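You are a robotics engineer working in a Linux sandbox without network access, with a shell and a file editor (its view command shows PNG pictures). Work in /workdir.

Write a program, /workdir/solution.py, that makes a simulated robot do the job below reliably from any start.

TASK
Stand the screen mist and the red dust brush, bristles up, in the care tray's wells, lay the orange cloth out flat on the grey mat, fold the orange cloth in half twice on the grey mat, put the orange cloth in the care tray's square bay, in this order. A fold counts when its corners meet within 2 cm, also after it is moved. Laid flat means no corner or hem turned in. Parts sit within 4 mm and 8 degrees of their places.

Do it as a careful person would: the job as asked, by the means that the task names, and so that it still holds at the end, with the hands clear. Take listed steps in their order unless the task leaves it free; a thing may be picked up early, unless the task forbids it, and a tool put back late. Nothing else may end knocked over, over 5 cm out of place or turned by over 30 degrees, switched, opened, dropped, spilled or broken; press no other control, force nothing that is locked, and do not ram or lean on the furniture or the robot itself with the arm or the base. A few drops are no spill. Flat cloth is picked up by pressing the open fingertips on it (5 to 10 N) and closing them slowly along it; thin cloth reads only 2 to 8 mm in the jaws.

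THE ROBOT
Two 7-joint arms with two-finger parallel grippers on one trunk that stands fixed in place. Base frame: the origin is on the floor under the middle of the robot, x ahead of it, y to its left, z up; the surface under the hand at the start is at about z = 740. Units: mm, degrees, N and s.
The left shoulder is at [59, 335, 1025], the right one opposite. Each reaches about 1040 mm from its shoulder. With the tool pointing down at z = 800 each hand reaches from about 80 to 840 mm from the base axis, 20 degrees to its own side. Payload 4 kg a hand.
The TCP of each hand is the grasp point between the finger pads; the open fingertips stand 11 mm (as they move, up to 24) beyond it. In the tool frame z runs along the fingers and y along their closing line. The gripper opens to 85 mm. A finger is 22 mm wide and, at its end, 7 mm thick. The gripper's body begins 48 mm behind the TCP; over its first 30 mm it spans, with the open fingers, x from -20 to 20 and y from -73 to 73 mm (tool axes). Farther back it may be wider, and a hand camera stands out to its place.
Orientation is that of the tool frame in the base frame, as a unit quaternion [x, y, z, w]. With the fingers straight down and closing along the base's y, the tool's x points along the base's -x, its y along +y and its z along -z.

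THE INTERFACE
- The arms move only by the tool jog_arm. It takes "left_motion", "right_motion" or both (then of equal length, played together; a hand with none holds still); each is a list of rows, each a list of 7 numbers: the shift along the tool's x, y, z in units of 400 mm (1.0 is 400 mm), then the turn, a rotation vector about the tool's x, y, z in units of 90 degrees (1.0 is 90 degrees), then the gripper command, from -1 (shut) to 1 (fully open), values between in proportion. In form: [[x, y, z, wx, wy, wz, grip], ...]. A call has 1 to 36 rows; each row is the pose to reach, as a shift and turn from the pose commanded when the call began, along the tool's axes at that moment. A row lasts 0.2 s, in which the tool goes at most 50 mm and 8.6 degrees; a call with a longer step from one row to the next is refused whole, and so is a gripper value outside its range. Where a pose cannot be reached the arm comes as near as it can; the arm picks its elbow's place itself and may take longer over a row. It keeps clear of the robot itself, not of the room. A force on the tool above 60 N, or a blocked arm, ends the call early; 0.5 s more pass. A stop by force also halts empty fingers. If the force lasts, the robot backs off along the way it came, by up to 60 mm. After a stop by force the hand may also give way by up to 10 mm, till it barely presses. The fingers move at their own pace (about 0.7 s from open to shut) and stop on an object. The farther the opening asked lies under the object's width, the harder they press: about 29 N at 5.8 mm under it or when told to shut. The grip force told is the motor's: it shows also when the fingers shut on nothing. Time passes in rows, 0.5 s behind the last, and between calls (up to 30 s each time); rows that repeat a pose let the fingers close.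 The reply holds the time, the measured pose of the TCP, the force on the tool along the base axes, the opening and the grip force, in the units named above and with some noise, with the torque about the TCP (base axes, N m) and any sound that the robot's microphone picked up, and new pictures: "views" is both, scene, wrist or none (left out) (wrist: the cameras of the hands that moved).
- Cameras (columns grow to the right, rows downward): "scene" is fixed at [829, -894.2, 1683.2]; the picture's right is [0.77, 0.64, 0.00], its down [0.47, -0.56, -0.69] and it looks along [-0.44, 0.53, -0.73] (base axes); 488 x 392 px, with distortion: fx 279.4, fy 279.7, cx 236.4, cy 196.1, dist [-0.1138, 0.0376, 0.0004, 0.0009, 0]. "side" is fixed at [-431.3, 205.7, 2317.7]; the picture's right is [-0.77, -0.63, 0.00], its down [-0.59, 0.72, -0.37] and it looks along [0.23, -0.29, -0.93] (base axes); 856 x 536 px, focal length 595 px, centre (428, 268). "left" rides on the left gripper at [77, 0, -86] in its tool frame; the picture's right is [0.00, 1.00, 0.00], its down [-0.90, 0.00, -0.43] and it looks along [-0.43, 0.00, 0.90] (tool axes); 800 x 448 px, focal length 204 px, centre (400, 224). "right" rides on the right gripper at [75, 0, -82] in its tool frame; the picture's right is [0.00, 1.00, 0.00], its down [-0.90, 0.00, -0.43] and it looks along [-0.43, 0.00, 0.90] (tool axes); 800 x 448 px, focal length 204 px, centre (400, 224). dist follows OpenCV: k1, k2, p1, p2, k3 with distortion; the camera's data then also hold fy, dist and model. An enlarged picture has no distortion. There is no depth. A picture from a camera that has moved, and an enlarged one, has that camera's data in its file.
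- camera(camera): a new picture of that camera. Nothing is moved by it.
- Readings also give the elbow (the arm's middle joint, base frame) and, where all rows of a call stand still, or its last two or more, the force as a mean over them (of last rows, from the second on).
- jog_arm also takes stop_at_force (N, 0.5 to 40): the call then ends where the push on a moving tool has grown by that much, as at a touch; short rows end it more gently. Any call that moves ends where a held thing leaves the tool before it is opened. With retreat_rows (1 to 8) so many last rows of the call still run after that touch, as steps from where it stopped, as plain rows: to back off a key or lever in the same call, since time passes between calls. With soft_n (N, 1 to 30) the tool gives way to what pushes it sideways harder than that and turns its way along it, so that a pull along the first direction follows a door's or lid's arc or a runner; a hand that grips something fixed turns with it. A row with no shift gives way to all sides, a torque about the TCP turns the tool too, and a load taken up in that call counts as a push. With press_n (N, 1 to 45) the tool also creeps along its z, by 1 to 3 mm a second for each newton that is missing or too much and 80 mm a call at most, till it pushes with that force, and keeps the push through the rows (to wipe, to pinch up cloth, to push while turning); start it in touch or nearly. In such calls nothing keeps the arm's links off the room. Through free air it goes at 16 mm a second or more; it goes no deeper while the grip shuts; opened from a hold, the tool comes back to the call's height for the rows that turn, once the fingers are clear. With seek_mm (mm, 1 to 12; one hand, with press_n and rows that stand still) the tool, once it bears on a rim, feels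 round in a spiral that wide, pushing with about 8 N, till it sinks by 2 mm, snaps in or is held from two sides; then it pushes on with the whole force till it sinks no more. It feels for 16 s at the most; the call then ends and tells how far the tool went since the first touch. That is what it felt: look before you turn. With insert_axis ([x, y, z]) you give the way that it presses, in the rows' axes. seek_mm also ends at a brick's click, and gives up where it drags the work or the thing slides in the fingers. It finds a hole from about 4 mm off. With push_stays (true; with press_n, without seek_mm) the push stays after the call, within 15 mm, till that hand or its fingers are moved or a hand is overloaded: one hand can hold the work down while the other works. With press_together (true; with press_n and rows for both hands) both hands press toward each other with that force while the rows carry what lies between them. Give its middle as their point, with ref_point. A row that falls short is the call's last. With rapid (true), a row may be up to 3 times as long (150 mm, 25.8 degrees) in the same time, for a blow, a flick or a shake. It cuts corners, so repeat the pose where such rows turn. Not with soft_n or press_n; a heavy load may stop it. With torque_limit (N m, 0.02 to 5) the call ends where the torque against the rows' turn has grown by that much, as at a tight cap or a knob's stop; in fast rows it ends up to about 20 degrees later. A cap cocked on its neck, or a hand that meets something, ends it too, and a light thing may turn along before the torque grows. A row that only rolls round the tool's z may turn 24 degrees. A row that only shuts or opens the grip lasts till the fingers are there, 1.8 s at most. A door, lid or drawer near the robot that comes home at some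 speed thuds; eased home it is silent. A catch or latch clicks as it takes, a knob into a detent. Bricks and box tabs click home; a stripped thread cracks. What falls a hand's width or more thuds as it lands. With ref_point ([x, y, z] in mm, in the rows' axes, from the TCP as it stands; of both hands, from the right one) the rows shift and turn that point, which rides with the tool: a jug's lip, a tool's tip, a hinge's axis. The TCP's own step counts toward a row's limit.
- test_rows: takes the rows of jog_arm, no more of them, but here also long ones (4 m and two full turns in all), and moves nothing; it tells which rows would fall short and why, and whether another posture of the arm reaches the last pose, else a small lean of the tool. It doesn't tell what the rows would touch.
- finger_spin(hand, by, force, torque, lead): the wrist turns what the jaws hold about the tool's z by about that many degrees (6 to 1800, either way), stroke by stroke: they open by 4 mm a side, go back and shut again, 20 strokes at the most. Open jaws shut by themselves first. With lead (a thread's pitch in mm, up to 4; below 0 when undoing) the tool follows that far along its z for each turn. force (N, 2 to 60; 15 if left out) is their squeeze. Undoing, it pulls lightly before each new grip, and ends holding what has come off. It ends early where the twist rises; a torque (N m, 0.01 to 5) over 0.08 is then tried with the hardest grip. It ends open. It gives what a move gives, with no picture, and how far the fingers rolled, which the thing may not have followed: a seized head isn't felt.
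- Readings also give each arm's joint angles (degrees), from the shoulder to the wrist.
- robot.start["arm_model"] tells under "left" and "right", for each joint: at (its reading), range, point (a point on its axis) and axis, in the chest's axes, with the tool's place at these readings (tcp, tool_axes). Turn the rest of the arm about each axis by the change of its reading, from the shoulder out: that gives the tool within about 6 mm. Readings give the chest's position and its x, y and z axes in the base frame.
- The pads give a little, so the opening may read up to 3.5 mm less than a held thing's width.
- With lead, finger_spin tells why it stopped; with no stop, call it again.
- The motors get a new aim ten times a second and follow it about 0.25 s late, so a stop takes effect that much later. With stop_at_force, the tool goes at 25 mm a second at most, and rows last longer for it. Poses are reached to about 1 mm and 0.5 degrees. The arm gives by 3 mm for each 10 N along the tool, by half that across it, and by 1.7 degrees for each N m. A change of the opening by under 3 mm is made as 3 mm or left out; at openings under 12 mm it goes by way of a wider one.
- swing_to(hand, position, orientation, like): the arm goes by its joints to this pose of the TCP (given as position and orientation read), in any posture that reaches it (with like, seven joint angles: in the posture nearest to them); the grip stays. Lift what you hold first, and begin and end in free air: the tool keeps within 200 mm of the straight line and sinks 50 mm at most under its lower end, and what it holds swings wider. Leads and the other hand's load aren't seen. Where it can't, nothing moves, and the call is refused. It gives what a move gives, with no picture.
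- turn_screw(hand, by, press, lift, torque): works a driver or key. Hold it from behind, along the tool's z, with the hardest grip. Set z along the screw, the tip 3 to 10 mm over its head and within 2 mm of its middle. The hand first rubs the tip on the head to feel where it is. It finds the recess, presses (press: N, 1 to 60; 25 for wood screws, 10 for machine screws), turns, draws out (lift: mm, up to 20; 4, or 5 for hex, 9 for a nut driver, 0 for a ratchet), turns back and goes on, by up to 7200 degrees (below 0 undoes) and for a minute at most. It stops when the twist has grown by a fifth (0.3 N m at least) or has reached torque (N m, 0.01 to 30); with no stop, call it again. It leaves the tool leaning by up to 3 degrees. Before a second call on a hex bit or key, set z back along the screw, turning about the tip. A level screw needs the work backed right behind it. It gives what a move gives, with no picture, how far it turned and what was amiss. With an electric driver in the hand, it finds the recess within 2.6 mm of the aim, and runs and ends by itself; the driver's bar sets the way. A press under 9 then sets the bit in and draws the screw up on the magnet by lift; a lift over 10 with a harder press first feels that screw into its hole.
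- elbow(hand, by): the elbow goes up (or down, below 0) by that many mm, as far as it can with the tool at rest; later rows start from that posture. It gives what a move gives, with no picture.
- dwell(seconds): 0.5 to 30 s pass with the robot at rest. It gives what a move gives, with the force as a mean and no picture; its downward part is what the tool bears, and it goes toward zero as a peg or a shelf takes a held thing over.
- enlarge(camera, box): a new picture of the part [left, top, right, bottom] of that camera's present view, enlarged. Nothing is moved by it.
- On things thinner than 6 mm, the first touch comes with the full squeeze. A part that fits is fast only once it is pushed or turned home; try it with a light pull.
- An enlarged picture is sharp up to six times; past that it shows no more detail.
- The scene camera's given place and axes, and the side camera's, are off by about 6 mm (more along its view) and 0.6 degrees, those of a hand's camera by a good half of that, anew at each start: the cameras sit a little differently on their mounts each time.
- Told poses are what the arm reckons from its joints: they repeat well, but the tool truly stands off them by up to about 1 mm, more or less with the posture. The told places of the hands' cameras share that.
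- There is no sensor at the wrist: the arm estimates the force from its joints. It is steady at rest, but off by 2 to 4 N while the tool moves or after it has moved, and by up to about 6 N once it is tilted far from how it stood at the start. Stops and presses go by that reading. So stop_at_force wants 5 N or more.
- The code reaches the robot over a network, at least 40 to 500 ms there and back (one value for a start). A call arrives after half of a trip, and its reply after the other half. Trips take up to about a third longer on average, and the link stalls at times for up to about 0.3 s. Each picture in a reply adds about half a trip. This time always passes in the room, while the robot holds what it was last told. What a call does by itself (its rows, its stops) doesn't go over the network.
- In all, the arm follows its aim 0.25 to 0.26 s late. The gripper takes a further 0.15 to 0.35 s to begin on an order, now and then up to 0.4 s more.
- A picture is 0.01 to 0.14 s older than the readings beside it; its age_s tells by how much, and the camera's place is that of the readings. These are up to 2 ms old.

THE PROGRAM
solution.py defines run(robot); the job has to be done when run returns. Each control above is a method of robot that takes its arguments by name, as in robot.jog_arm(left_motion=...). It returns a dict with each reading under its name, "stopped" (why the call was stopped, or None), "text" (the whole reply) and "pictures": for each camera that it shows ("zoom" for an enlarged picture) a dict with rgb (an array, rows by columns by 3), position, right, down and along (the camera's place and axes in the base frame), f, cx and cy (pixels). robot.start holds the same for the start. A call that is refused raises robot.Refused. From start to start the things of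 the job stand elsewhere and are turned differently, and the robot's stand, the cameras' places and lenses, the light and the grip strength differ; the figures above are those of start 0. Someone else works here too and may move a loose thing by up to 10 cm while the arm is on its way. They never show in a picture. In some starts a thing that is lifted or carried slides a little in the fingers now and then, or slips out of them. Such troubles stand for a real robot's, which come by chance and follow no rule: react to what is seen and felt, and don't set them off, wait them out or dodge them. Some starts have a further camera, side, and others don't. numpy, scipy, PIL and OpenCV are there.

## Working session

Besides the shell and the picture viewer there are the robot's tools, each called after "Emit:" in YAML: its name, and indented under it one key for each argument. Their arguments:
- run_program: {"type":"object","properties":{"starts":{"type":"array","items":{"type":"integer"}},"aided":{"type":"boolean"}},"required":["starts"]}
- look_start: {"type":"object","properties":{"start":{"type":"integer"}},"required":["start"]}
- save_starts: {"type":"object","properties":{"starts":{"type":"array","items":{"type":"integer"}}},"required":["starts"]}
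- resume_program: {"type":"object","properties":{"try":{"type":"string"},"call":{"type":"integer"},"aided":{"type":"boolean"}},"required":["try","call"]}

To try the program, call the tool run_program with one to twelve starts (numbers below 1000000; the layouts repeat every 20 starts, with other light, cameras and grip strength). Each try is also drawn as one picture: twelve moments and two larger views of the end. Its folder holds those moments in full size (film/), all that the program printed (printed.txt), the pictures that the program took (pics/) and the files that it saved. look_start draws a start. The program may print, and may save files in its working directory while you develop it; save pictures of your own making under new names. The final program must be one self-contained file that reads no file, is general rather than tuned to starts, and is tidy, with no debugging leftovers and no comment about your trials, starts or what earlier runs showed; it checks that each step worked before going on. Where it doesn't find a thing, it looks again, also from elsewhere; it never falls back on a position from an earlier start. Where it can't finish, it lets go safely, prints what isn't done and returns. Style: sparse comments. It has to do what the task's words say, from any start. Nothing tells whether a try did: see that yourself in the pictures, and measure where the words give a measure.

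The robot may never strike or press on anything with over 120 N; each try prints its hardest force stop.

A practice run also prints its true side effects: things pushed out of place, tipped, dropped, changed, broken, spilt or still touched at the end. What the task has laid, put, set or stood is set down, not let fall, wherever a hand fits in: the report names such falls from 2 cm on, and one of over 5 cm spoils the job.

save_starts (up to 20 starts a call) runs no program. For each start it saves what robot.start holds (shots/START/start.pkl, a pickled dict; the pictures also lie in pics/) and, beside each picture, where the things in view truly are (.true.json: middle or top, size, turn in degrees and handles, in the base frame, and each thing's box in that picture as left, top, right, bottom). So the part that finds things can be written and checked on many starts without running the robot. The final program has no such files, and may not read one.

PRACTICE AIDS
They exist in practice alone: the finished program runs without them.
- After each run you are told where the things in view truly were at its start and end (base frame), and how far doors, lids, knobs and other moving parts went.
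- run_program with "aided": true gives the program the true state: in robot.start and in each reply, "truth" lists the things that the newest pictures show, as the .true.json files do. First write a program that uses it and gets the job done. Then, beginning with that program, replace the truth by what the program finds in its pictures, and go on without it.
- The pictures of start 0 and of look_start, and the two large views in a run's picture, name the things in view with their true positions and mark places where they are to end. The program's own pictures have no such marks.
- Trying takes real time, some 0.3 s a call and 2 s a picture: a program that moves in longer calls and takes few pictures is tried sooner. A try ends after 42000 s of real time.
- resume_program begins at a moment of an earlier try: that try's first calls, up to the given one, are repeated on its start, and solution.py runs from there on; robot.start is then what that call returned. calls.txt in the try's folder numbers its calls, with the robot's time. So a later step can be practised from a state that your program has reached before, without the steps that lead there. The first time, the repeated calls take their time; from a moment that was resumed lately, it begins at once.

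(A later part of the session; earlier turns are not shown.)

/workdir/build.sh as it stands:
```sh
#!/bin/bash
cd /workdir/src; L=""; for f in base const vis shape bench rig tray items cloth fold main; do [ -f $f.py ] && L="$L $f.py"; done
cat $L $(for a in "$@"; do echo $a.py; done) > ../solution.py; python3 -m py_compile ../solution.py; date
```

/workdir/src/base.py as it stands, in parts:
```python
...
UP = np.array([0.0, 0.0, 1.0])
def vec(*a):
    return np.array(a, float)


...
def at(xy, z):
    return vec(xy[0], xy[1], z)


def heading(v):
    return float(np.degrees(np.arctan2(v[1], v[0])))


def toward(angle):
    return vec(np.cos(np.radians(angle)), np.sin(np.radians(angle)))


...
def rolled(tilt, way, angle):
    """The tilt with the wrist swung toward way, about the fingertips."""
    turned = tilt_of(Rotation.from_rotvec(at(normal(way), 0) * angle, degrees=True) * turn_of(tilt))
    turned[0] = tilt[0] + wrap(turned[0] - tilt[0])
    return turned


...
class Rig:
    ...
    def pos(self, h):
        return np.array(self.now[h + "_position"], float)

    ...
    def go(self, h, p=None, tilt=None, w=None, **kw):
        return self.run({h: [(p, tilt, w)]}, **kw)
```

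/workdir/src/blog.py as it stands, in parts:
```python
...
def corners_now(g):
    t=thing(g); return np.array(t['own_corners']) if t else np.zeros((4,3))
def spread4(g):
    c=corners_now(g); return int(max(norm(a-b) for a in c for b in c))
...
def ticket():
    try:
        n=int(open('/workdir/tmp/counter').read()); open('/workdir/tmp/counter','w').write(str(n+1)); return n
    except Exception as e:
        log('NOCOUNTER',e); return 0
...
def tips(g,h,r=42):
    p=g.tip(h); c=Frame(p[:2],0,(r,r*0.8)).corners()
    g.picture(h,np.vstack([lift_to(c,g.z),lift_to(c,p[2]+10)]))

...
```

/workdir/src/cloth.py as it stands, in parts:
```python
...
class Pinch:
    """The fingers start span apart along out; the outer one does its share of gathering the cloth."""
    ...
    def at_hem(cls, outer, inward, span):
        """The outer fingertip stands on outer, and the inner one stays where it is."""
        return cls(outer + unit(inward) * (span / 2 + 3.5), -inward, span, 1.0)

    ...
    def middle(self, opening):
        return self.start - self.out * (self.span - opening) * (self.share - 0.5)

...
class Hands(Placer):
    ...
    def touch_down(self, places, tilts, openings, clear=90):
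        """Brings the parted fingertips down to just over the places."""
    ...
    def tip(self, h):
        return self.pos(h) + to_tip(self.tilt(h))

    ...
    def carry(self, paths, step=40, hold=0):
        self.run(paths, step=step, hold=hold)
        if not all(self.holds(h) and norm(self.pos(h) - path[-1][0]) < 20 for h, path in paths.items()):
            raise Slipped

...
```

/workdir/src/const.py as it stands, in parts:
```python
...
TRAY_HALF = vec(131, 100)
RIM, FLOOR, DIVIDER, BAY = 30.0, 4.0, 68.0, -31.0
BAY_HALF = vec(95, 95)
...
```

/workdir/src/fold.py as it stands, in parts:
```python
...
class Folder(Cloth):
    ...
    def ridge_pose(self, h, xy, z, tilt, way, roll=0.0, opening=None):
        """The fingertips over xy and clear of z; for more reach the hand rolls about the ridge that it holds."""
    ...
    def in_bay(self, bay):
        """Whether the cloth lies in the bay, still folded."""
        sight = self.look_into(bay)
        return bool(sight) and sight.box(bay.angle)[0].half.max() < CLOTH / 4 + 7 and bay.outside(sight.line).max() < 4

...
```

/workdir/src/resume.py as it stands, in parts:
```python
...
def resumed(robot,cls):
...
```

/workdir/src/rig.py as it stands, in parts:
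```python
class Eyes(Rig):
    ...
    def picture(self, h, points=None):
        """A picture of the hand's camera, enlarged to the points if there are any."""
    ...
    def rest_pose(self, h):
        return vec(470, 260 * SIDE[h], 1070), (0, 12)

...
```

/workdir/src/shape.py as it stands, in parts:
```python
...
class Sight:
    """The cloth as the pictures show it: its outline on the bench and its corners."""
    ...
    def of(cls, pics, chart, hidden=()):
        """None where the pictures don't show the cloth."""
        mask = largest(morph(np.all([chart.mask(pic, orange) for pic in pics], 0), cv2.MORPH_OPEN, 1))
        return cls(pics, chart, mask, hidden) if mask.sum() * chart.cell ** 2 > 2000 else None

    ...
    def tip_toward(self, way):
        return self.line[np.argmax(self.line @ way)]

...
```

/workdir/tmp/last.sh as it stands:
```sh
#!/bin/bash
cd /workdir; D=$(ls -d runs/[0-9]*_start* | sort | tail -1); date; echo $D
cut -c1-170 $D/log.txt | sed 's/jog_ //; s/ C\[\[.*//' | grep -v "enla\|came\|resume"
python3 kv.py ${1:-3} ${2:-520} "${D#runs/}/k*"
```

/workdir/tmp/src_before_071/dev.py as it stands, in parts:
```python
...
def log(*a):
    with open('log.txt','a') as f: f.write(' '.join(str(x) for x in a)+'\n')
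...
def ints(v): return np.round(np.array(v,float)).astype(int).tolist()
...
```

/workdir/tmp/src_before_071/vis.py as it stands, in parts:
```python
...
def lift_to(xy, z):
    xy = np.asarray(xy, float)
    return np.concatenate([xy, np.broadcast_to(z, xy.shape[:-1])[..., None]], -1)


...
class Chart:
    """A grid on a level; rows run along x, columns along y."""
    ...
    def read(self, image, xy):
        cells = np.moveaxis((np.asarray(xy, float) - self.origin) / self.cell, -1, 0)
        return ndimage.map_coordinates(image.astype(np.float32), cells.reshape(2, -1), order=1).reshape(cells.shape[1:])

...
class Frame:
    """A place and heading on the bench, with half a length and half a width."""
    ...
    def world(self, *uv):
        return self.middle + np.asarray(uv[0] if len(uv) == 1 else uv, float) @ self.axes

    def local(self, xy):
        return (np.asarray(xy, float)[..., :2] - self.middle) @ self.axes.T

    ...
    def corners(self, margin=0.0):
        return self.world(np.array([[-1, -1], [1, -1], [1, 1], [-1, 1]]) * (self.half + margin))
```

```bash
cd /workdir && tmp/last.sh 4 400
```

```text
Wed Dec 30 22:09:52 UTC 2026
runs/080_start105
TICKET 0
#1 350.8s/16 run | l [521,-54,811] [0,0,0] w46.4 F[2,0,0] | r [687,-174,858] [140,23,0] w85.2 F[2,-2,-2]
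edge [521. -57.]
#3 352.8s/21 touch_down | l [521,-74,812] [0,0,-4] w46.4 F[1,0,-1]
#4 354.3s/26 touch_down | l [521,-74,766] [0,0,-4] w46.4 F[0,-1,2]
#5 356.2s/37 run | l [520,-74,763] [0,0,-4] w47.2 F[-1,1,10] T0.37 r-3.8
SP press 8 [[3, -1, 3], [3, 3, 2], [-4, -1, 1], [-2, 0, 7]] [74, -127, 4]
#7 359.4s/78 run | l [524,-88,766] [0,0,-3] w12.7 F[1,6,8] T0.37 r-3.4
SP 13 9 [[3, -2, 3], [3, 1, 2], [-5, -3, 1], [-1, 4, 5]] [71, -111, 0]
#9 361.7s/132 run | l [524,-95,766] [0,0,-4] w4.8 F[2,1,8]
SP shut 11 [[4, -3, 2], [3, 1, 1], [-7, -2, 1], [1, 3, 4]] [74, -103, 0]
#11 364.4s/171 carry | l [520,-89,784] [0,0,0] w2.0 F[1,-1,-1]
SP 25 18 [[7, 4, 3], [0, -6, 2], [-8, -6, 1], [0, 8, 6]] [78, -105, -17]
#13 366.8s/202 carry | l [548,-47,824] [-10,0,0] w2.0 F[1,0,0]
SP 60 80 [[24, 34, 1], [-16, -33, 3], [-20, -34, 1], [12, 34, 3]] [62, -118, -58]
#15 369.2s/226 run | r [660,-160,911] [110,35,0] w85.2 F[0,-2,-1]
```

View /workdir/tmp/a.png

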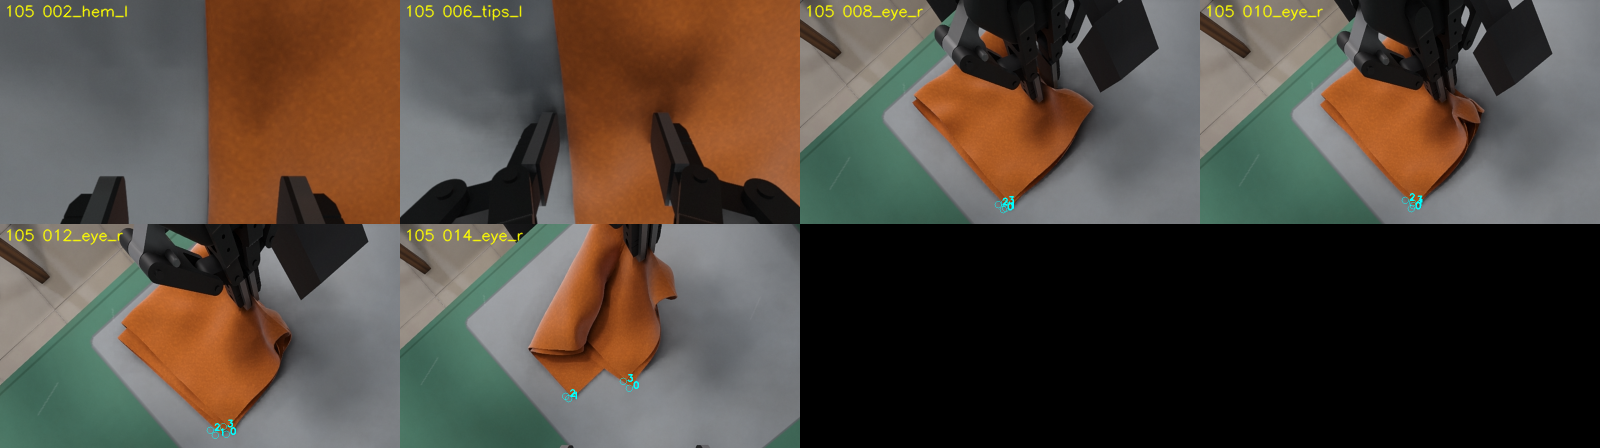

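```bash
cd /workdir && cat > src/exp41.py <<'EOF'

def sp(g,tag,h='left'): 
    c=corners_now(g); log('SP',tag,spread4(g),ints(c-c.mean(0)*vec(1,1,0)-vec(0,0,740)),ints(c.mean(0)-g.tip(h)))
def run(robot):
    g=resumed(robot,Folder); n=ticket(); log('TICKET',n); H='left'
    g.tray=Frame((638,265.5),0,TRAY_HALF); bay=Frame(g.tray.world(BAY,0),0,BAY_HALF)
    span,gap,roll,press=[(42,4,4.0,9),(32,4,5,9),(56,4,3.5,9)][n]
    out=toward(135); tip=vec(446,-56)
    g.run({'right':[(vec(430,-300,980),(70,20)),(vec(345,-175,g.z+35),(50,35))],'left':[(at(tip,g.z+70),(45,0),span)]})
    def eye(r=45,lo=-10): g.picture('right',g.tip(H)+np.array([[a,b,c] for a in(-r,r) for b in(-r,r) for c in(lo,25)]))
    s=Sight.of([g.picture(H,lift_to(Frame(tip,0,(60,60)).corners(),g.z))],Chart(tip,vec(50,50),g.z+3)); tip=s.tip_toward(out); log('tip',tip)
    k=Pinch.at_hem(tip+out*(gap+3.5),-out,span); k.tilt=rolled(vec(45,0,0),out,roll)
    if not g.touch_down({H:k.start},{H:k.tilt},{H:span},50): return
    g.run({H:[(None,)]},hold=4,press_n=press); sp(g,'press'); tips(g,H,50); eye()
    p0=g.pos(H)
    g.run({H:[(p0+at(k.middle(w)-k.middle(span),0),None,w) for w in np.linspace(span,13,7)[1:]]},hold=1,press_n=press); sp(g,'13'); eye(); tips(g,H,50)
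    g.run({H:[(g.pos(H)+UP*1.0-at(out,0)*5,None,0)]},hold=3); sp(g,'shut')
    g.grips[H]=k; t0=g.tip(H)[:2]
    def pose(xy,z,a,w=None): return g.ridge_pose(H,xy,g.z+z,vec(a-90,0,0),toward(a),0,w)
    g.carry({H:[pose(t0+out*8,25,135)]},step=10); sp(g,'25'); eye(70,-25); tips(g,H,60)
    g.go('right',vec(400,-200,g.z+200),(70,35))
    L=150; P0=t0-out*L; P3=bay.world(-60,-60); P=np.array([P0,P0+out*60,P3-toward(45)*55,P3])
    path=[]
    for s in np.linspace(0,1,16)[1:]:
        r=np.array([(1-s)**3,3*s*(1-s)**2,3*s*s*(1-s),s**3])@P; a=heading(np.array([(1-s)**2,2*s*(1-s),s*s])@np.diff(P,axis=0))
        q=r+toward(a)*L; hgt=np.interp(bay.local(r)[1],(-330,-260,-150,-90,-60),(22,55,60,45,14)); log(ints(bay.local(q)),int(a),int(hgt))
        path.append(pose(q,hgt,a))
    for i in range(0,15,3):
        g.carry({H:path[i:i+3]},step=20); sp(g,i)
    g.run({H:[pose(q+toward(45)*w/2,12,45,w) for w in(10,20,30,36,36)]}); sp(g,'open'); tips(g,H,90); g.go(H,g.pos(H)+UP*50,step=15); sp(g,'free')
    g.in_bay(bay)
EOF
./build.sh dev resume blog exp41 guard; echo 0 > tmp/counter
```

```text
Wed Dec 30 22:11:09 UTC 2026
```

Emit:
resume_program:
  try: "071_start105"
  call: 153
  aided: true

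```text
start 105: the program ran to its end; ended at 388 s after 25 calls; force stops 0; side effects: none; picture: runs/081_start105/film.png
truly, at the start (base frame, mm): screen mist middle [437.0, 275.0, 785.0], turned -89.0 degrees; red dust brush middle [459.0, 194.0, 768.0], turned -158.0 degrees; orange cloth middle [517.0, -360.0, 763.0], its own corners [[518.0, -371.0, 740.0], [524.0, -463.0, 741.0], [520.0, -332.0, 779.0], [542.0, -256.0, 741.0]], 23% lying open; grey mat top [618.0, -45.0, 740.0], turned -90.0 degrees; care tray's square bay top [607.0, 265.0, 744.0], turned -90.0 degrees; care tray middle [638.0, 265.0, 755.0], turned -90.0 degrees; white charging lead middle [717.0, -410.0, 742.0]
truly, at the end (base frame, mm): screen mist middle [737.0, 323.0, 789.0], turned -88.0 degrees; red dust brush middle [737.0, 207.0, 772.0], turned -158.0 degrees; orange cloth middle [589.0, 294.0, 751.0], its own corners [[512.0, 257.0, 766.0], [511.0, 263.0, 782.0], [510.0, 269.0, 780.0], [512.0, 259.0, 768.0]], 25% lying open; grey mat top [618.0, -45.0, 740.0], turned -90.0 degrees; care tray's square bay top [607.0, 265.0, 744.0], turned -90.0 degrees; care tray middle [638.0, 265.0, 755.0], turned -90.0 degrees; white charging lead middle [717.0, -410.0, 742.0]
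```

```bash
cd /workdir && tmp/last.sh 4 400
```

```text
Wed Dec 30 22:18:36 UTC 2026
runs/081_start105
TICKET 0
#1 352.2s/18 run | l [446,-56,811] [45,0,0] w42.0 F[0,-1,-1] | r [370,-210,835] [56,30,0] w85.2 F[1,-1,0]
tip [452.76261579 -62.30534008]
#3 354.2s/23 touch_down | l [464,-74,812] [45,0,-4] w42.0 F[0,0,2]
#4 355.7s/28 touch_down | l [464,-73,766] [45,0,-4] w42.0 F[0,-1,0]
#5 357.6s/43 run | l [464,-74,764] [45,0,-4] w42.8 F[-2,2,9] T0.16 r-3.9
SP press 8 [[3, -1, 2], [3, 3, 2], [-4, -1, 1], [-2, 0, 6]] [128, -128, 3]
#8 361.2s/76 run | l [475,-85,766] [45,0,-5] w12.7 F[-2,1,10] T0.09 r-4.6
SP 13 8 [[2, 0, 3], [4, 1, 2], [-2, -2, 1], [-4, 0, 6]] [116, -117, 1]
#11 364.2s/113 run | l [478,-88,766] [45,0,-5] w5.2 F[0,0,8]
SP shut 6 [[2, 0, 3], [3, 1, 2], [-3, -2, 1], [-3, 0, 5]] [113, -113, 1]
#12 366.2s/135 carry | l [474,-83,784] [45,0,1] w2.9 F[1,0,-1]
SP 25 8 [[1, 0, 3], [4, 0, 2], [-2, -2, 1], [-4, 0, 4]] [109, -114, -17]
#15 369.3s/172 run | r [400,-200,941] [70,35,0] w85.2 F[-1,-2,-2]
[-100, -317] 118 22
[-89, -290] 110 22
[-86, -262] 105 22
[-85, -232] 102 22
[-86, -199] 100 22
[-86, -164] 98 30
[-87, -128] 96 46
[-86, -92] 95 55
[-84, -56] 93 57
[-80, -22] 91 59
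[-72, 9] 88 57
[-61, 37] 84 50
[-43, 58] 78 44
[-12, 68] 68 25
[46, 46] 45 14
#16 371.6s/201 carry | l [521,3,786] [16,0,0] w2.9 F[1,-1,-2]
SP 0 8 [[3, 2, 3], [2, -3, 2], [-4, -2, 1], [-1, 4, 4]] [17, -158, -20]
#17 373.8s/235 carry | l [521,101,794] [8,0,0] w2.9 F[1,1,1]
SP 3 7 [[3, 2, 3], [2, -4, 2], [-4, -2, 1], [0, 4, 4]] [-3, -157, -28]
#18 375.9s/270 carry | l [524,210,821] [4,0,0] w2.9 F[1,0,-1]
SP 6 10 [[4, 2, 2], [0, -4, 1], [-6, 0, 1], [1, 2, 6]] [-21, -148, -55]
#19 378.0s/307 carry | l [546,302,815] [-5,0,0] w2.9 F[1,0,-1]
SP 9 20 [[4, 0, 28], [-2, -3, 26], [-2, 0, 14], [0, 2, 34]] [-53, -147, -26]
#20 380.6s/353 carry | l [652,311,779] [-45,0,0] w2.9 F[-1,0,1]
SP 12 17 [[2, -4, 27], [-1, 0, 43], [-2, 6, 40], [2, -2, 30]] [-144, -51, 20]
#21 382.5s/378 run | l [667,324,774] [-45,1,0] w36.0 F[1,-1,0]
SP open 18 [[1, -5, 26], [0, 1, 42], [-1, 7, 40], [1, -3, 28]] [-155, -63, 23]
#23 384.9s/397 run | l [667,324,825] [-45,0,0] w36.0 F[1,-1,-1]
SP free 18 [[1, -5, 26], [0, 1, 42], [-1, 7, 40], [1, -3, 28]] [-155, -62, -28]
#24 387.4s/402 look_into<in_bay | l [576,265,1000] [0,20,0] w85.2 F[1,2,0]
BAY False [16.3 -4.7] 18.6 [-14, 30] -23 out 21.0 spread 18 [[-95, -8, 22], [-96, -2, 38], [-97, 4, 36], [-95, -6, 24]]
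```

View /workdir/tmp/a.png

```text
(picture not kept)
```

```bash
cd /workdir && python3 - <<'EOF'
s=open('src/exp41.py').read()
a=s.index("    L=150;"); b=s.index("    g.run({H:[pose(q+")
s=s[:a]+"""    for u,v,hgt,a in((-105,-290,22,112),(-92,-190,36,97),(-88,-110,56,90),(-60,-62,60,72),(-20,-20,56,58),(18,18,42,50),(42,42,14,45)):
        q=bay.world(u,v); g.carry({H:[pose(q,hgt,a)]},step=20); sp(g,v)
"""+s[b:]
s=s.replace("; eye(); tips(g,H,50)","").replace("; tips(g,H,50); eye()","").replace("; eye(70,-25); tips(g,H,60)","").replace("    g.go('right',vec(400,-200,g.z+200),(70,35))\n","").replace("'right':[(vec(430,-300,980),(70,20)),(vec(345,-175,g.z+35),(50,35))],","'right':[g.rest_pose('right')],")
open('src/exp41.py','w').write(s)
EOF
./build.sh dev resume blog exp41 guard; echo 0 > tmp/counter
```

```text
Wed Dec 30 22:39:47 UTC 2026
```

Emit:
resume_program:
  try: "071_start105"
  call: 153
  aided: true

```text
start 105: the program ran to its end; ended at 381 s after 20 calls; force stops 0; side effects: none; picture: runs/082_start105/film.png
truly, at the start (base frame, mm): screen mist middle [437.0, 275.0, 785.0], turned -89.0 degrees; red dust brush middle [459.0, 194.0, 768.0], turned -158.0 degrees; orange cloth middle [517.0, -360.0, 763.0], its own corners [[518.0, -371.0, 740.0], [524.0, -463.0, 741.0], [520.0, -332.0, 779.0], [542.0, -256.0, 741.0]], 23% lying open; grey mat top [618.0, -45.0, 740.0], turned -90.0 degrees; care tray's square bay top [607.0, 265.0, 744.0], turned -90.0 degrees; care tray middle [638.0, 265.0, 755.0], turned -90.0 degrees; white charging lead middle [717.0, -410.0, 742.0]
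truly, at the end (base frame, mm): screen mist middle [737.0, 323.0, 789.0], turned -88.0 degrees; red dust brush middle [737.0, 207.0, 772.0], turned -158.0 degrees; orange cloth middle [589.0, 270.0, 747.0], its own corners [[515.0, 214.0, 759.0], [511.0, 214.0, 761.0], [511.0, 221.0, 761.0], [513.0, 217.0, 762.0]], 27% lying open; grey mat top [618.0, -45.0, 740.0], turned -90.0 degrees; care tray's square bay top [607.0, 265.0, 744.0], turned -90.0 degrees; care tray middle [638.0, 265.0, 755.0], turned -90.0 degrees; white charging lead middle [717.0, -410.0, 742.0]
```

```bash
cd /workdir && tmp/last.sh 3 500
```

```text
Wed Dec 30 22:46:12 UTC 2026
runs/082_start105
TICKET 0
#1 348.8s/17 run | l [447,-56,812] [45,0,0] w42.0 F[0,2,-2] | r [470,-259,1070] [0,12,0] w85.2 F[1,0,0]
tip [452.45216748 -62.61578838]
#3 351.6s/26 touch_down | l [463,-75,810] [45,0,-4] w42.0 F[1,0,-1]
#4 353.2s/36 touch_down | l [463,-73,767] [45,0,-4] w42.0 F[1,1,1]
#5 355.2s/58 run | l [464,-74,764] [45,0,-4] w42.4 F[-1,1,9] T0.22 r-4.1
SP press 8 [[3, -1, 3], [3, 3, 2], [-4, -1, 1], [-2, 0, 7]] [129, -128, 3]
#6 357.5s/89 run | l [474,-84,766] [45,0,-4] w12.3 F[-2,2,8] T-0.11 r-4.2
SP 13 7 [[3, 0, 3], [3, 2, 2], [-3, -2, 1], [-3, 0, 6]] [118, -117, 1]
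#7 359.2s/112 run | l [478,-88,766] [45,0,-4] w4.8 F[-2,3,7]
SP shut 7 [[3, -1, 3], [3, 2, 2], [-3, -2, 1], [-3, 0, 6]] [114, -113, 1]
#8 361.2s/136 carry | l [473,-83,784] [45,0,0] w2.9 F[2,-1,0]
SP 25 7 [[2, 1, 3], [4, 1, 2], [-3, -2, 1], [-3, 1, 5]] [109, -113, -18]
#9 362.9s/156 carry | l [501,-24,786] [22,0,0] w2.9 F[0,-1,-1]
SP -290 9 [[2, 1, 3], [3, -3, 2], [-4, -2, 1], [-2, 4, 5]] [33, -155, -19]
#10 365.1s/183 carry | l [515,75,801] [7,0,0] w2.9 F[-1,0,0]
SP -190 7 [[3, 0, 3], [2, -3, 2], [-4, -1, 1], [0, 4, 5]] [-21, -156, -35]
#11 367.0s/206 carry | l [518,155,820] [0,0,0] w2.9 F[0,1,0]
SP -110 7 [[2, 0, 3], [2, -3, 2], [-4, 0, 1], [0, 4, 4]] [-38, -144, -53]
#12 368.8s/226 carry | l [547,204,823] [-18,0,0] w2.9 F[0,0,-2]
SP -62 8 [[4, 0, 2], [0, -3, 1], [-4, 2, 1], [0, 2, 7]] [-81, -129, -57]
#13 370.4s/247 carry | l [588,245,820] [-32,0,0] w2.9 F[-1,0,-1]
SP -20 9 [[2, -1, 7], [0, -3, 2], [-2, 3, 1], [-1, 2, 10]] [-113, -104, -51]
#14 372.1s/271 carry | l [625,284,806] [-40,0,0] w2.9 F[0,-1,-1]
SP 18 7 [[1, -2, 31], [-1, -2, 35], [-1, 4, 34], [0, 0, 35]] [-115, -88, -8]
#15 373.6s/291 carry | l [649,307,781] [-45,0,0] w3.2 F[-2,0,7]
SP 42 8 [[2, -3, 19], [-2, -2, 22], [-2, 4, 21], [0, 1, 22]] [-136, -91, 4]
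#16 375.6s/308 run | l [662,321,772] [-45,0,0] w35.6 F[1,0,-1]
SP open 8 [[2, -2, 19], [-2, -2, 21], [-2, 4, 21], [0, 0, 22]] [-150, -104, 12]
#18 377.9s/323 run | l [662,321,823] [-45,0,0] w35.6 F[1,0,-1]
SP free 8 [[2, -2, 19], [-2, -2, 21], [-2, 4, 21], [0, 0, 22]] [-150, -104, -38]
#19 380.4s/329 look_into<in_bay | l [577,265,1000] [0,20,0] w85.2 F[0,0,-1]
BAY True [2.9 4.3] 14.7 [-13, 10] -10 out 4.0 spread 8 [[-92, -52, 15], [-96, -52, 17], [-96, -44, 17], [-94, -48, 18]]
```

View /workdir/tmp/a.png

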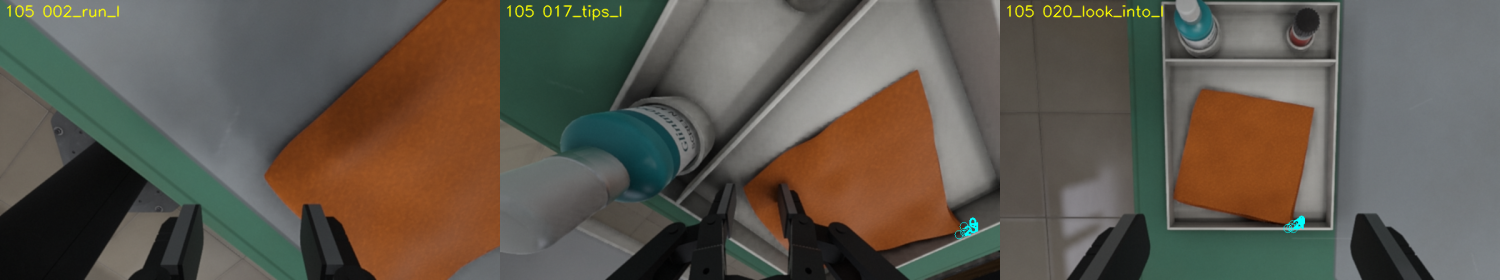

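```bash
cd /workdir && cat tmp/f2.py; python3 tmp/f2.py 067 068 069 070 071 2>&1 | cut -c1-220; cat src/blog.py | sed -n 20,85p
```

```text
import re,glob,sys,numpy as np,ast
def C(l): return np.array(ast.literal_eval(re.search(r' C(\[\[.*\]\])',l)[1]),float)
for d in sorted(sum([glob.glob(f'runs/{r}_start*') for r in sys.argv[1:]],[])):
    L=open(d+'/log.txt').read().split('\n')
    for i,l in enumerate(L):
        if l.startswith('>> fold_again True'):
            B=[x for x in L[i-30:i] if x.startswith('#') and ' C[[' in x]
            g=[x for x in B if 'gather<fold_again' in x][-1]; c0=C([x for x in B if 'bare_lower' in x][0])
            far=np.argsort(-c0[:,0]); f,n=far[:2],far[2:]
            cN=C(B[-1]); f=f[np.argsort(cN[f,2])]; n=n[np.argsort(cN[n,2])]; o=np.r_[f,n]
            def rel(c): 
                c=c[o]; return str(np.c_[c[:,:2]-c[:,:2].mean(0),c[:,2]-740].round().astype(int).tolist()).replace(' ','')+' sp%d'%max(np.linalg.norm(a-b) for a in c for b in c)
            m=re.findall(r'\| [lr] (\S+) \S+ (w\S+)',g); pl,pr=[np.array(ast.literal_eval(x[0])) for x in m]
            ax=c0[f].mean(0)-c0[n].mean(0); ax/=np.linalg.norm(ax); mid=c0.mean(0)
            print(d[5:],[x for x in L if x.startswith('VAR')][0][4:],m[0][1],m[1][1],'grip off l %.0f r %.0f'%((pl-mid)[:2]@ax[:2],(pr-mid)[:2]@ax[:2]),'before f',(c0[f[1]]-c0[f[0]]).astype(int)[:2],'n',(c0[n[1]]-c0[n[0]]).astype(int)[:2])
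            print('     hang',rel(C(B[-3])),' down',rel(C(B[-2])),' free',rel(cN))
Traceback (most recent call last):
  File "/workdir/tmp/f2.py", line 8, in <module>
    g=[x for x in B if 'gather<fold_again' in x][-1]; c0=C([x for x in B if 'bare_lower' in x][0])
      ~~~~~~~~~~~~~~~~~~~~~~~~~~~~~~~~~~~~~~~~~~^^^^
IndexError: list index out of range
    log('OPEN %d/%d'%(100*s.open,100*t['lies_open'] if t else 0),'box',ints(self.mat.local(sq.middle)),int(sq.angle),np.round(sq.half,1).tolist(),'gap %.1f fill %.3f'%(gap,s.area/4/sq.half.prod()))
    return s
Hands.look=_lk
def corners_now(g):
    t=thing(g); return np.array(t['own_corners']) if t else np.zeros((4,3))
def spread4(g):
    c=corners_now(g); return int(max(norm(a-b) for a in c for b in c))
def pairs2(g):
    c=corners_now(g); return min(([int(norm(c[a]-c[b])),int(norm(c[d]-c[e]))] for a,b,d,e in((0,1,2,3),(0,3,1,2))),key=max)
def top(g,bay):
    p=at(bay.middle-vec(60,0),g.z+260); g.go('left',p,g.reachable('left',p,0),85)
    g.picture('left',lift_to(Frame(bay.middle,0,(120,120)).corners(),g.z))
def WATCH(g): pass
def ticket():
    try:
        n=int(open('/workdir/tmp/counter').read()); open('/workdir/tmp/counter','w').write(str(n+1)); return n
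    except Exception as e:
        log('NOCOUNTER',e); return 0
def close(g,h,p,r=45):
    g.picture(h,lift_to(Frame(p,0,(r,r)).corners(),g.z))
_see=Placer.see_tray
def _st(self):
    if self.now['time_s']>CAP[0]: raise GiveUp('cap')
    r=_see(self); log('TRAY',self.tray.middle.round(1),round(self.tray.angle,1)); return r
Placer.see_tray=_st
def tips(g,h,r=42):
    p=g.tip(h); c=Frame(p[:2],0,(r,r*0.8)).corners()
    g.picture(h,np.vstack([lift_to(c,g.z),lift_to(c,p[2]+10)]))

_folded=Folder.folded
def _fd(self,length,width,slack):
    r=_folded(self,length,width,slack); fr,gap=LAST[0].box(self.mat.angle)
    log('CHECK',bool(r),(2*fr.half-(length,width)).round(1),round(gap,1),'pairs',pairs2(self),'spread',spread4(self),(corners_now(self)-corners_now(self).mean(0)).round().astype(int).tolist() if length<200 else ''); return r
Folder.folded=_fd
LAST=[None]
_of=Sight.of.__func__
def _of2(cls,*a,**k):
    LAST[0]=_of(cls,*a,**k); return LAST[0]
Sight.of=classmethod(_of2)
_inbay=Folder.in_bay
def _ib(self,bay):
    r=_inbay(self,bay)
    if LAST[0]:
        fr,gap=LAST[0].box(bay.angle)
        log('BAY',r,(2*fr.half-CLOTH/2).round(1),round(gap,1),ints(fr.middle-bay.middle),round(fr.angle),'out %.1f'%bay.outside(LAST[0].line).max(),'spread',spread4(self),ints(corners_now(self)-at(bay.middle,744)))
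    return r
Folder.in_bay=_ib
def _show(cls,name,fmt):
    f=getattr(cls,name)
    def wrapped(self,*a,**k):
        r=f(self,*a,**k); log(fmt(self,r,*a,**k)); return r
    setattr(cls,name,wrapped)
_show(Placer,'locate',lambda g,r,*a:f'LOCATED {r.foot.round(1)} {r.lean:.0f} {r.match:.2f}')
_show(Placer,'lower',lambda g,r,*a:f'SHORT {r:.1f}')
_show(Placer,'seated',lambda g,r,*a:f'SEATED {r}')
_show(Cloth,'lay_flat',lambda g,r,way,span:f'WAY {way}')
_wrap(Folder,'bite_deeper')
_unw=Eyes.unwind
def _unw2(g,h):
    j=g.now[h+'_joint angles']; r=_unw(g,h)
    if r: log('UNWIND',h,j,g.now[h+'_joint angles'])
    return r
Eyes.unwind=_unw2

_show(Placer,'fallen_grasp',lambda g,r,*a:f'GRASP {ints(r.p)} {ints(r.tilt)} room {r.room:.1f} girth {r.girth} stands {r.stands}')
_wrap(Placer,'roll_aside')
```

```bash
cd /workdir && python3 tmp/f2.py 070 071 2>&1 | cut -c1-230; ls -d runs/06[5-9]_* runs/07[01]_* | sed 's/_start.*//' | uniq -c
```

```text
070_start84 [25] [0] w2.0 w2.8 grip off l -3 r -1 before f [-1 -1] n [1 0]
     hang [[6,-2,25],[6,0,28],[-8,4,31],[-4,-2,24]] sp17  down [[4,-2,3],[1,-2,4],[-7,4,1],[1,0,2]] sp12  free [[4,-2,3],[1,-2,4],[-7,3,1],[1,0,2]] sp12
070_start85 [25] [0] w1.9 w2.9 grip off l 1 r 3 before f [ 7 -4] n [-3  4]
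     hang [[6,4,30],[10,7,30],[-10,-1,34],[-6,-11,29]] sp23  down [[3,1,2],[3,1,3],[-5,3,1],[-2,-6,1]] sp9  free [[3,2,2],[4,0,3],[-4,4,1],[-2,-6,1]] sp9
070_start87 [8] [3] w2.0 w3.2 grip off l 5 r 6 before f [-1 -1] n [-1 -1]
     hang [[1,-3,26],[7,1,30],[-3,2,24],[-4,0,30]] sp11  down [[3,-3,1],[2,0,3],[4,5,1],[-8,-1,1]] sp13  free [[2,-2,1],[2,0,3],[4,4,1],[-8,-2,1]] sp13
070_start88 [25] [0] w1.9 w1.6 grip off l -0 r -0 before f [3 1] n [-3  0]
     hang [[25,-11,80],[14,-6,39],[-16,8,28],[-24,9,29]] sp73  down [[-28,-4,3],[7,-8,6],[13,7,1],[8,5,1]] sp42  free [[-28,-5,3],[7,-8,6],[12,7,1],[8,6,1]] sp41
070_start91 [25] [0] w1.6 w2.6 grip off l 0 r 1 before f [2 1] n [-3  3]
     hang [[-7,-1,30],[33,11,37],[-15,8,37],[-12,-17,30]] sp53  down [[4,-2,3],[-1,8,11],[-6,8,1],[4,-14,2]] sp24  free [[4,-2,3],[-1,7,12],[-6,8,1],[4,-13,2]] sp23
071_start102 [8] [3] w2.6 w3.5 grip off l 4 r 3 before f [ 1 -1] n [-1  2]
     hang [[7,-4,23],[8,1,28],[-11,1,28],[-3,2,23]] sp19  down [[4,-4,1],[2,0,6],[-8,0,1],[1,4,1]] sp13  free [[4,-4,1],[2,0,6],[-8,0,1],[1,4,1]] sp13
071_start103 [25] [0] w1.7 w3.6 grip off l -1 r -1 before f [-6  0] n [3 0]
     hang [[3,-9,23],[5,6,30],[-6,6,29],[-2,-3,21]] sp18  down [[3,-10,1],[-2,-1,3],[-4,6,1],[4,6,2]] sp17  free [[3,-10,1],[-2,-1,3],[-4,6,1],[4,6,2]] sp17
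071_start104 [25] [0] w1.9 w3.1 grip off l 5 r 3 before f [-1  5] n [1 0]
     hang [[15,-4,39],[3,7,32],[-9,1,37],[-8,-3,28]] sp25  down [[0,-3,9],[2,5,11],[-7,-1,1],[4,-1,2]] sp14  free [[0,-3,9],[2,5,11],[-7,-1,1],[4,-1,2]] sp14
071_start105 [25] [0] w2.3 w2.9 grip off l 2 r 2 before f [-1 -2] n [1 1]
     hang [[1,0,27],[5,2,37],[-6,-2,32],[0,0,26]] sp12  down [[3,-2,2],[-2,0,8],[-5,-1,1],[3,2,1]] sp8  free [[3,-1,3],[-2,0,7],[-4,-1,1],[3,3,2]] sp8
071_start105 [25] [0] w2.3 w3.2 grip off l 5 r 2 before f [-7 -3] n [-2  0]
     hang [[-2,0,25],[9,4,32],[-3,-4,24],[-3,0,29]] sp16  down [[4,-4,2],[-2,3,3],[2,1,1],[-4,0,1]] sp9  free [[3,-4,2],[-2,3,3],[3,1,1],[-4,-1,1]] sp8
071_start112 [8] [3] w2.8 w3.2 grip off l 5 r 5 before f [-2 -3] n [ 1 -1]
     hang [[0,-1,28],[15,6,37],[-11,0,31],[-5,-4,27]] sp27  down [[4,-1,4],[3,3,5],[-6,-1,1],[0,-2,2]] sp10  free [[3,-1,4],[3,3,5],[-7,-1,1],[0,-2,2]] sp11
071_start113 [25] [0] w2.5 w2.5 grip off l 3 r 3 before f [-4  1] n [-1 -1]
     hang [[8,4,24],[30,6,44],[-20,-5,38],[-17,-4,22]] sp52  down [[7,1,14],[-4,0,20],[-9,-2,1],[6,0,1]] sp21  free [[6,2,15],[-4,0,20],[-9,-2,1],[6,0,1]] sp21
071_start114 [25] [0] w2.1 w3.1 grip off l -2 r -1 before f [1 0] n [ 1 -1]
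     hang [[-2,-3,29],[16,16,33],[-9,-3,32],[-4,-11,30]] sp33  down [[2,-6,3],[2,8,4],[-5,0,1],[0,-2,2]] sp14  free [[2,-5,2],[2,7,4],[-5,0,1],[0,-2,2]] sp12
071_start116 [8] [3] w2.3 w2.3 grip off l 4 r 4 before f [-4  3] n [-1  0]
     hang [[1,-10,24],[20,4,32],[-20,10,30],[-2,-4,24]] sp40  down [[4,-7,2],[-1,-1,12],[-6,10,1],[3,-1,1]] sp19  free [[4,-8,2],[-1,-1,12],[-6,10,1],[3,-1,1]] sp20
071_start86 [25] [0] w1.4 w2.5 grip off l 1 r 1 before f [ 4 -1] n [-4  2]
     hang [[-5,4,32],[15,10,29],[-10,0,31],[-1,-14,26]] sp29  down [[4,1,1],[2,8,5],[-8,2,1],[1,-11,2]] sp19  free [[4,2,1],[0,7,5],[-8,2,1],[2,-11,2]] sp18
071_start89 [8] [3] w0.8 w2.4 grip off l 4 r 3 before f [2 0] n [-5  3]
     hang [[4,3,27],[20,18,31],[-24,-7,44],[2,-14,27]] sp52  down [[6,-2,3],[2,11,7],[-10,-1,1],[2,-9,2]] sp20  free [[6,-2,3],[3,10,6],[-11,0,1],[2,-8,3]] sp18
      1 runs/065
      1 runs/066
      1 runs/067
      1 runs/068
      1 runs/069
     12 runs/070
     12 runs/071
```

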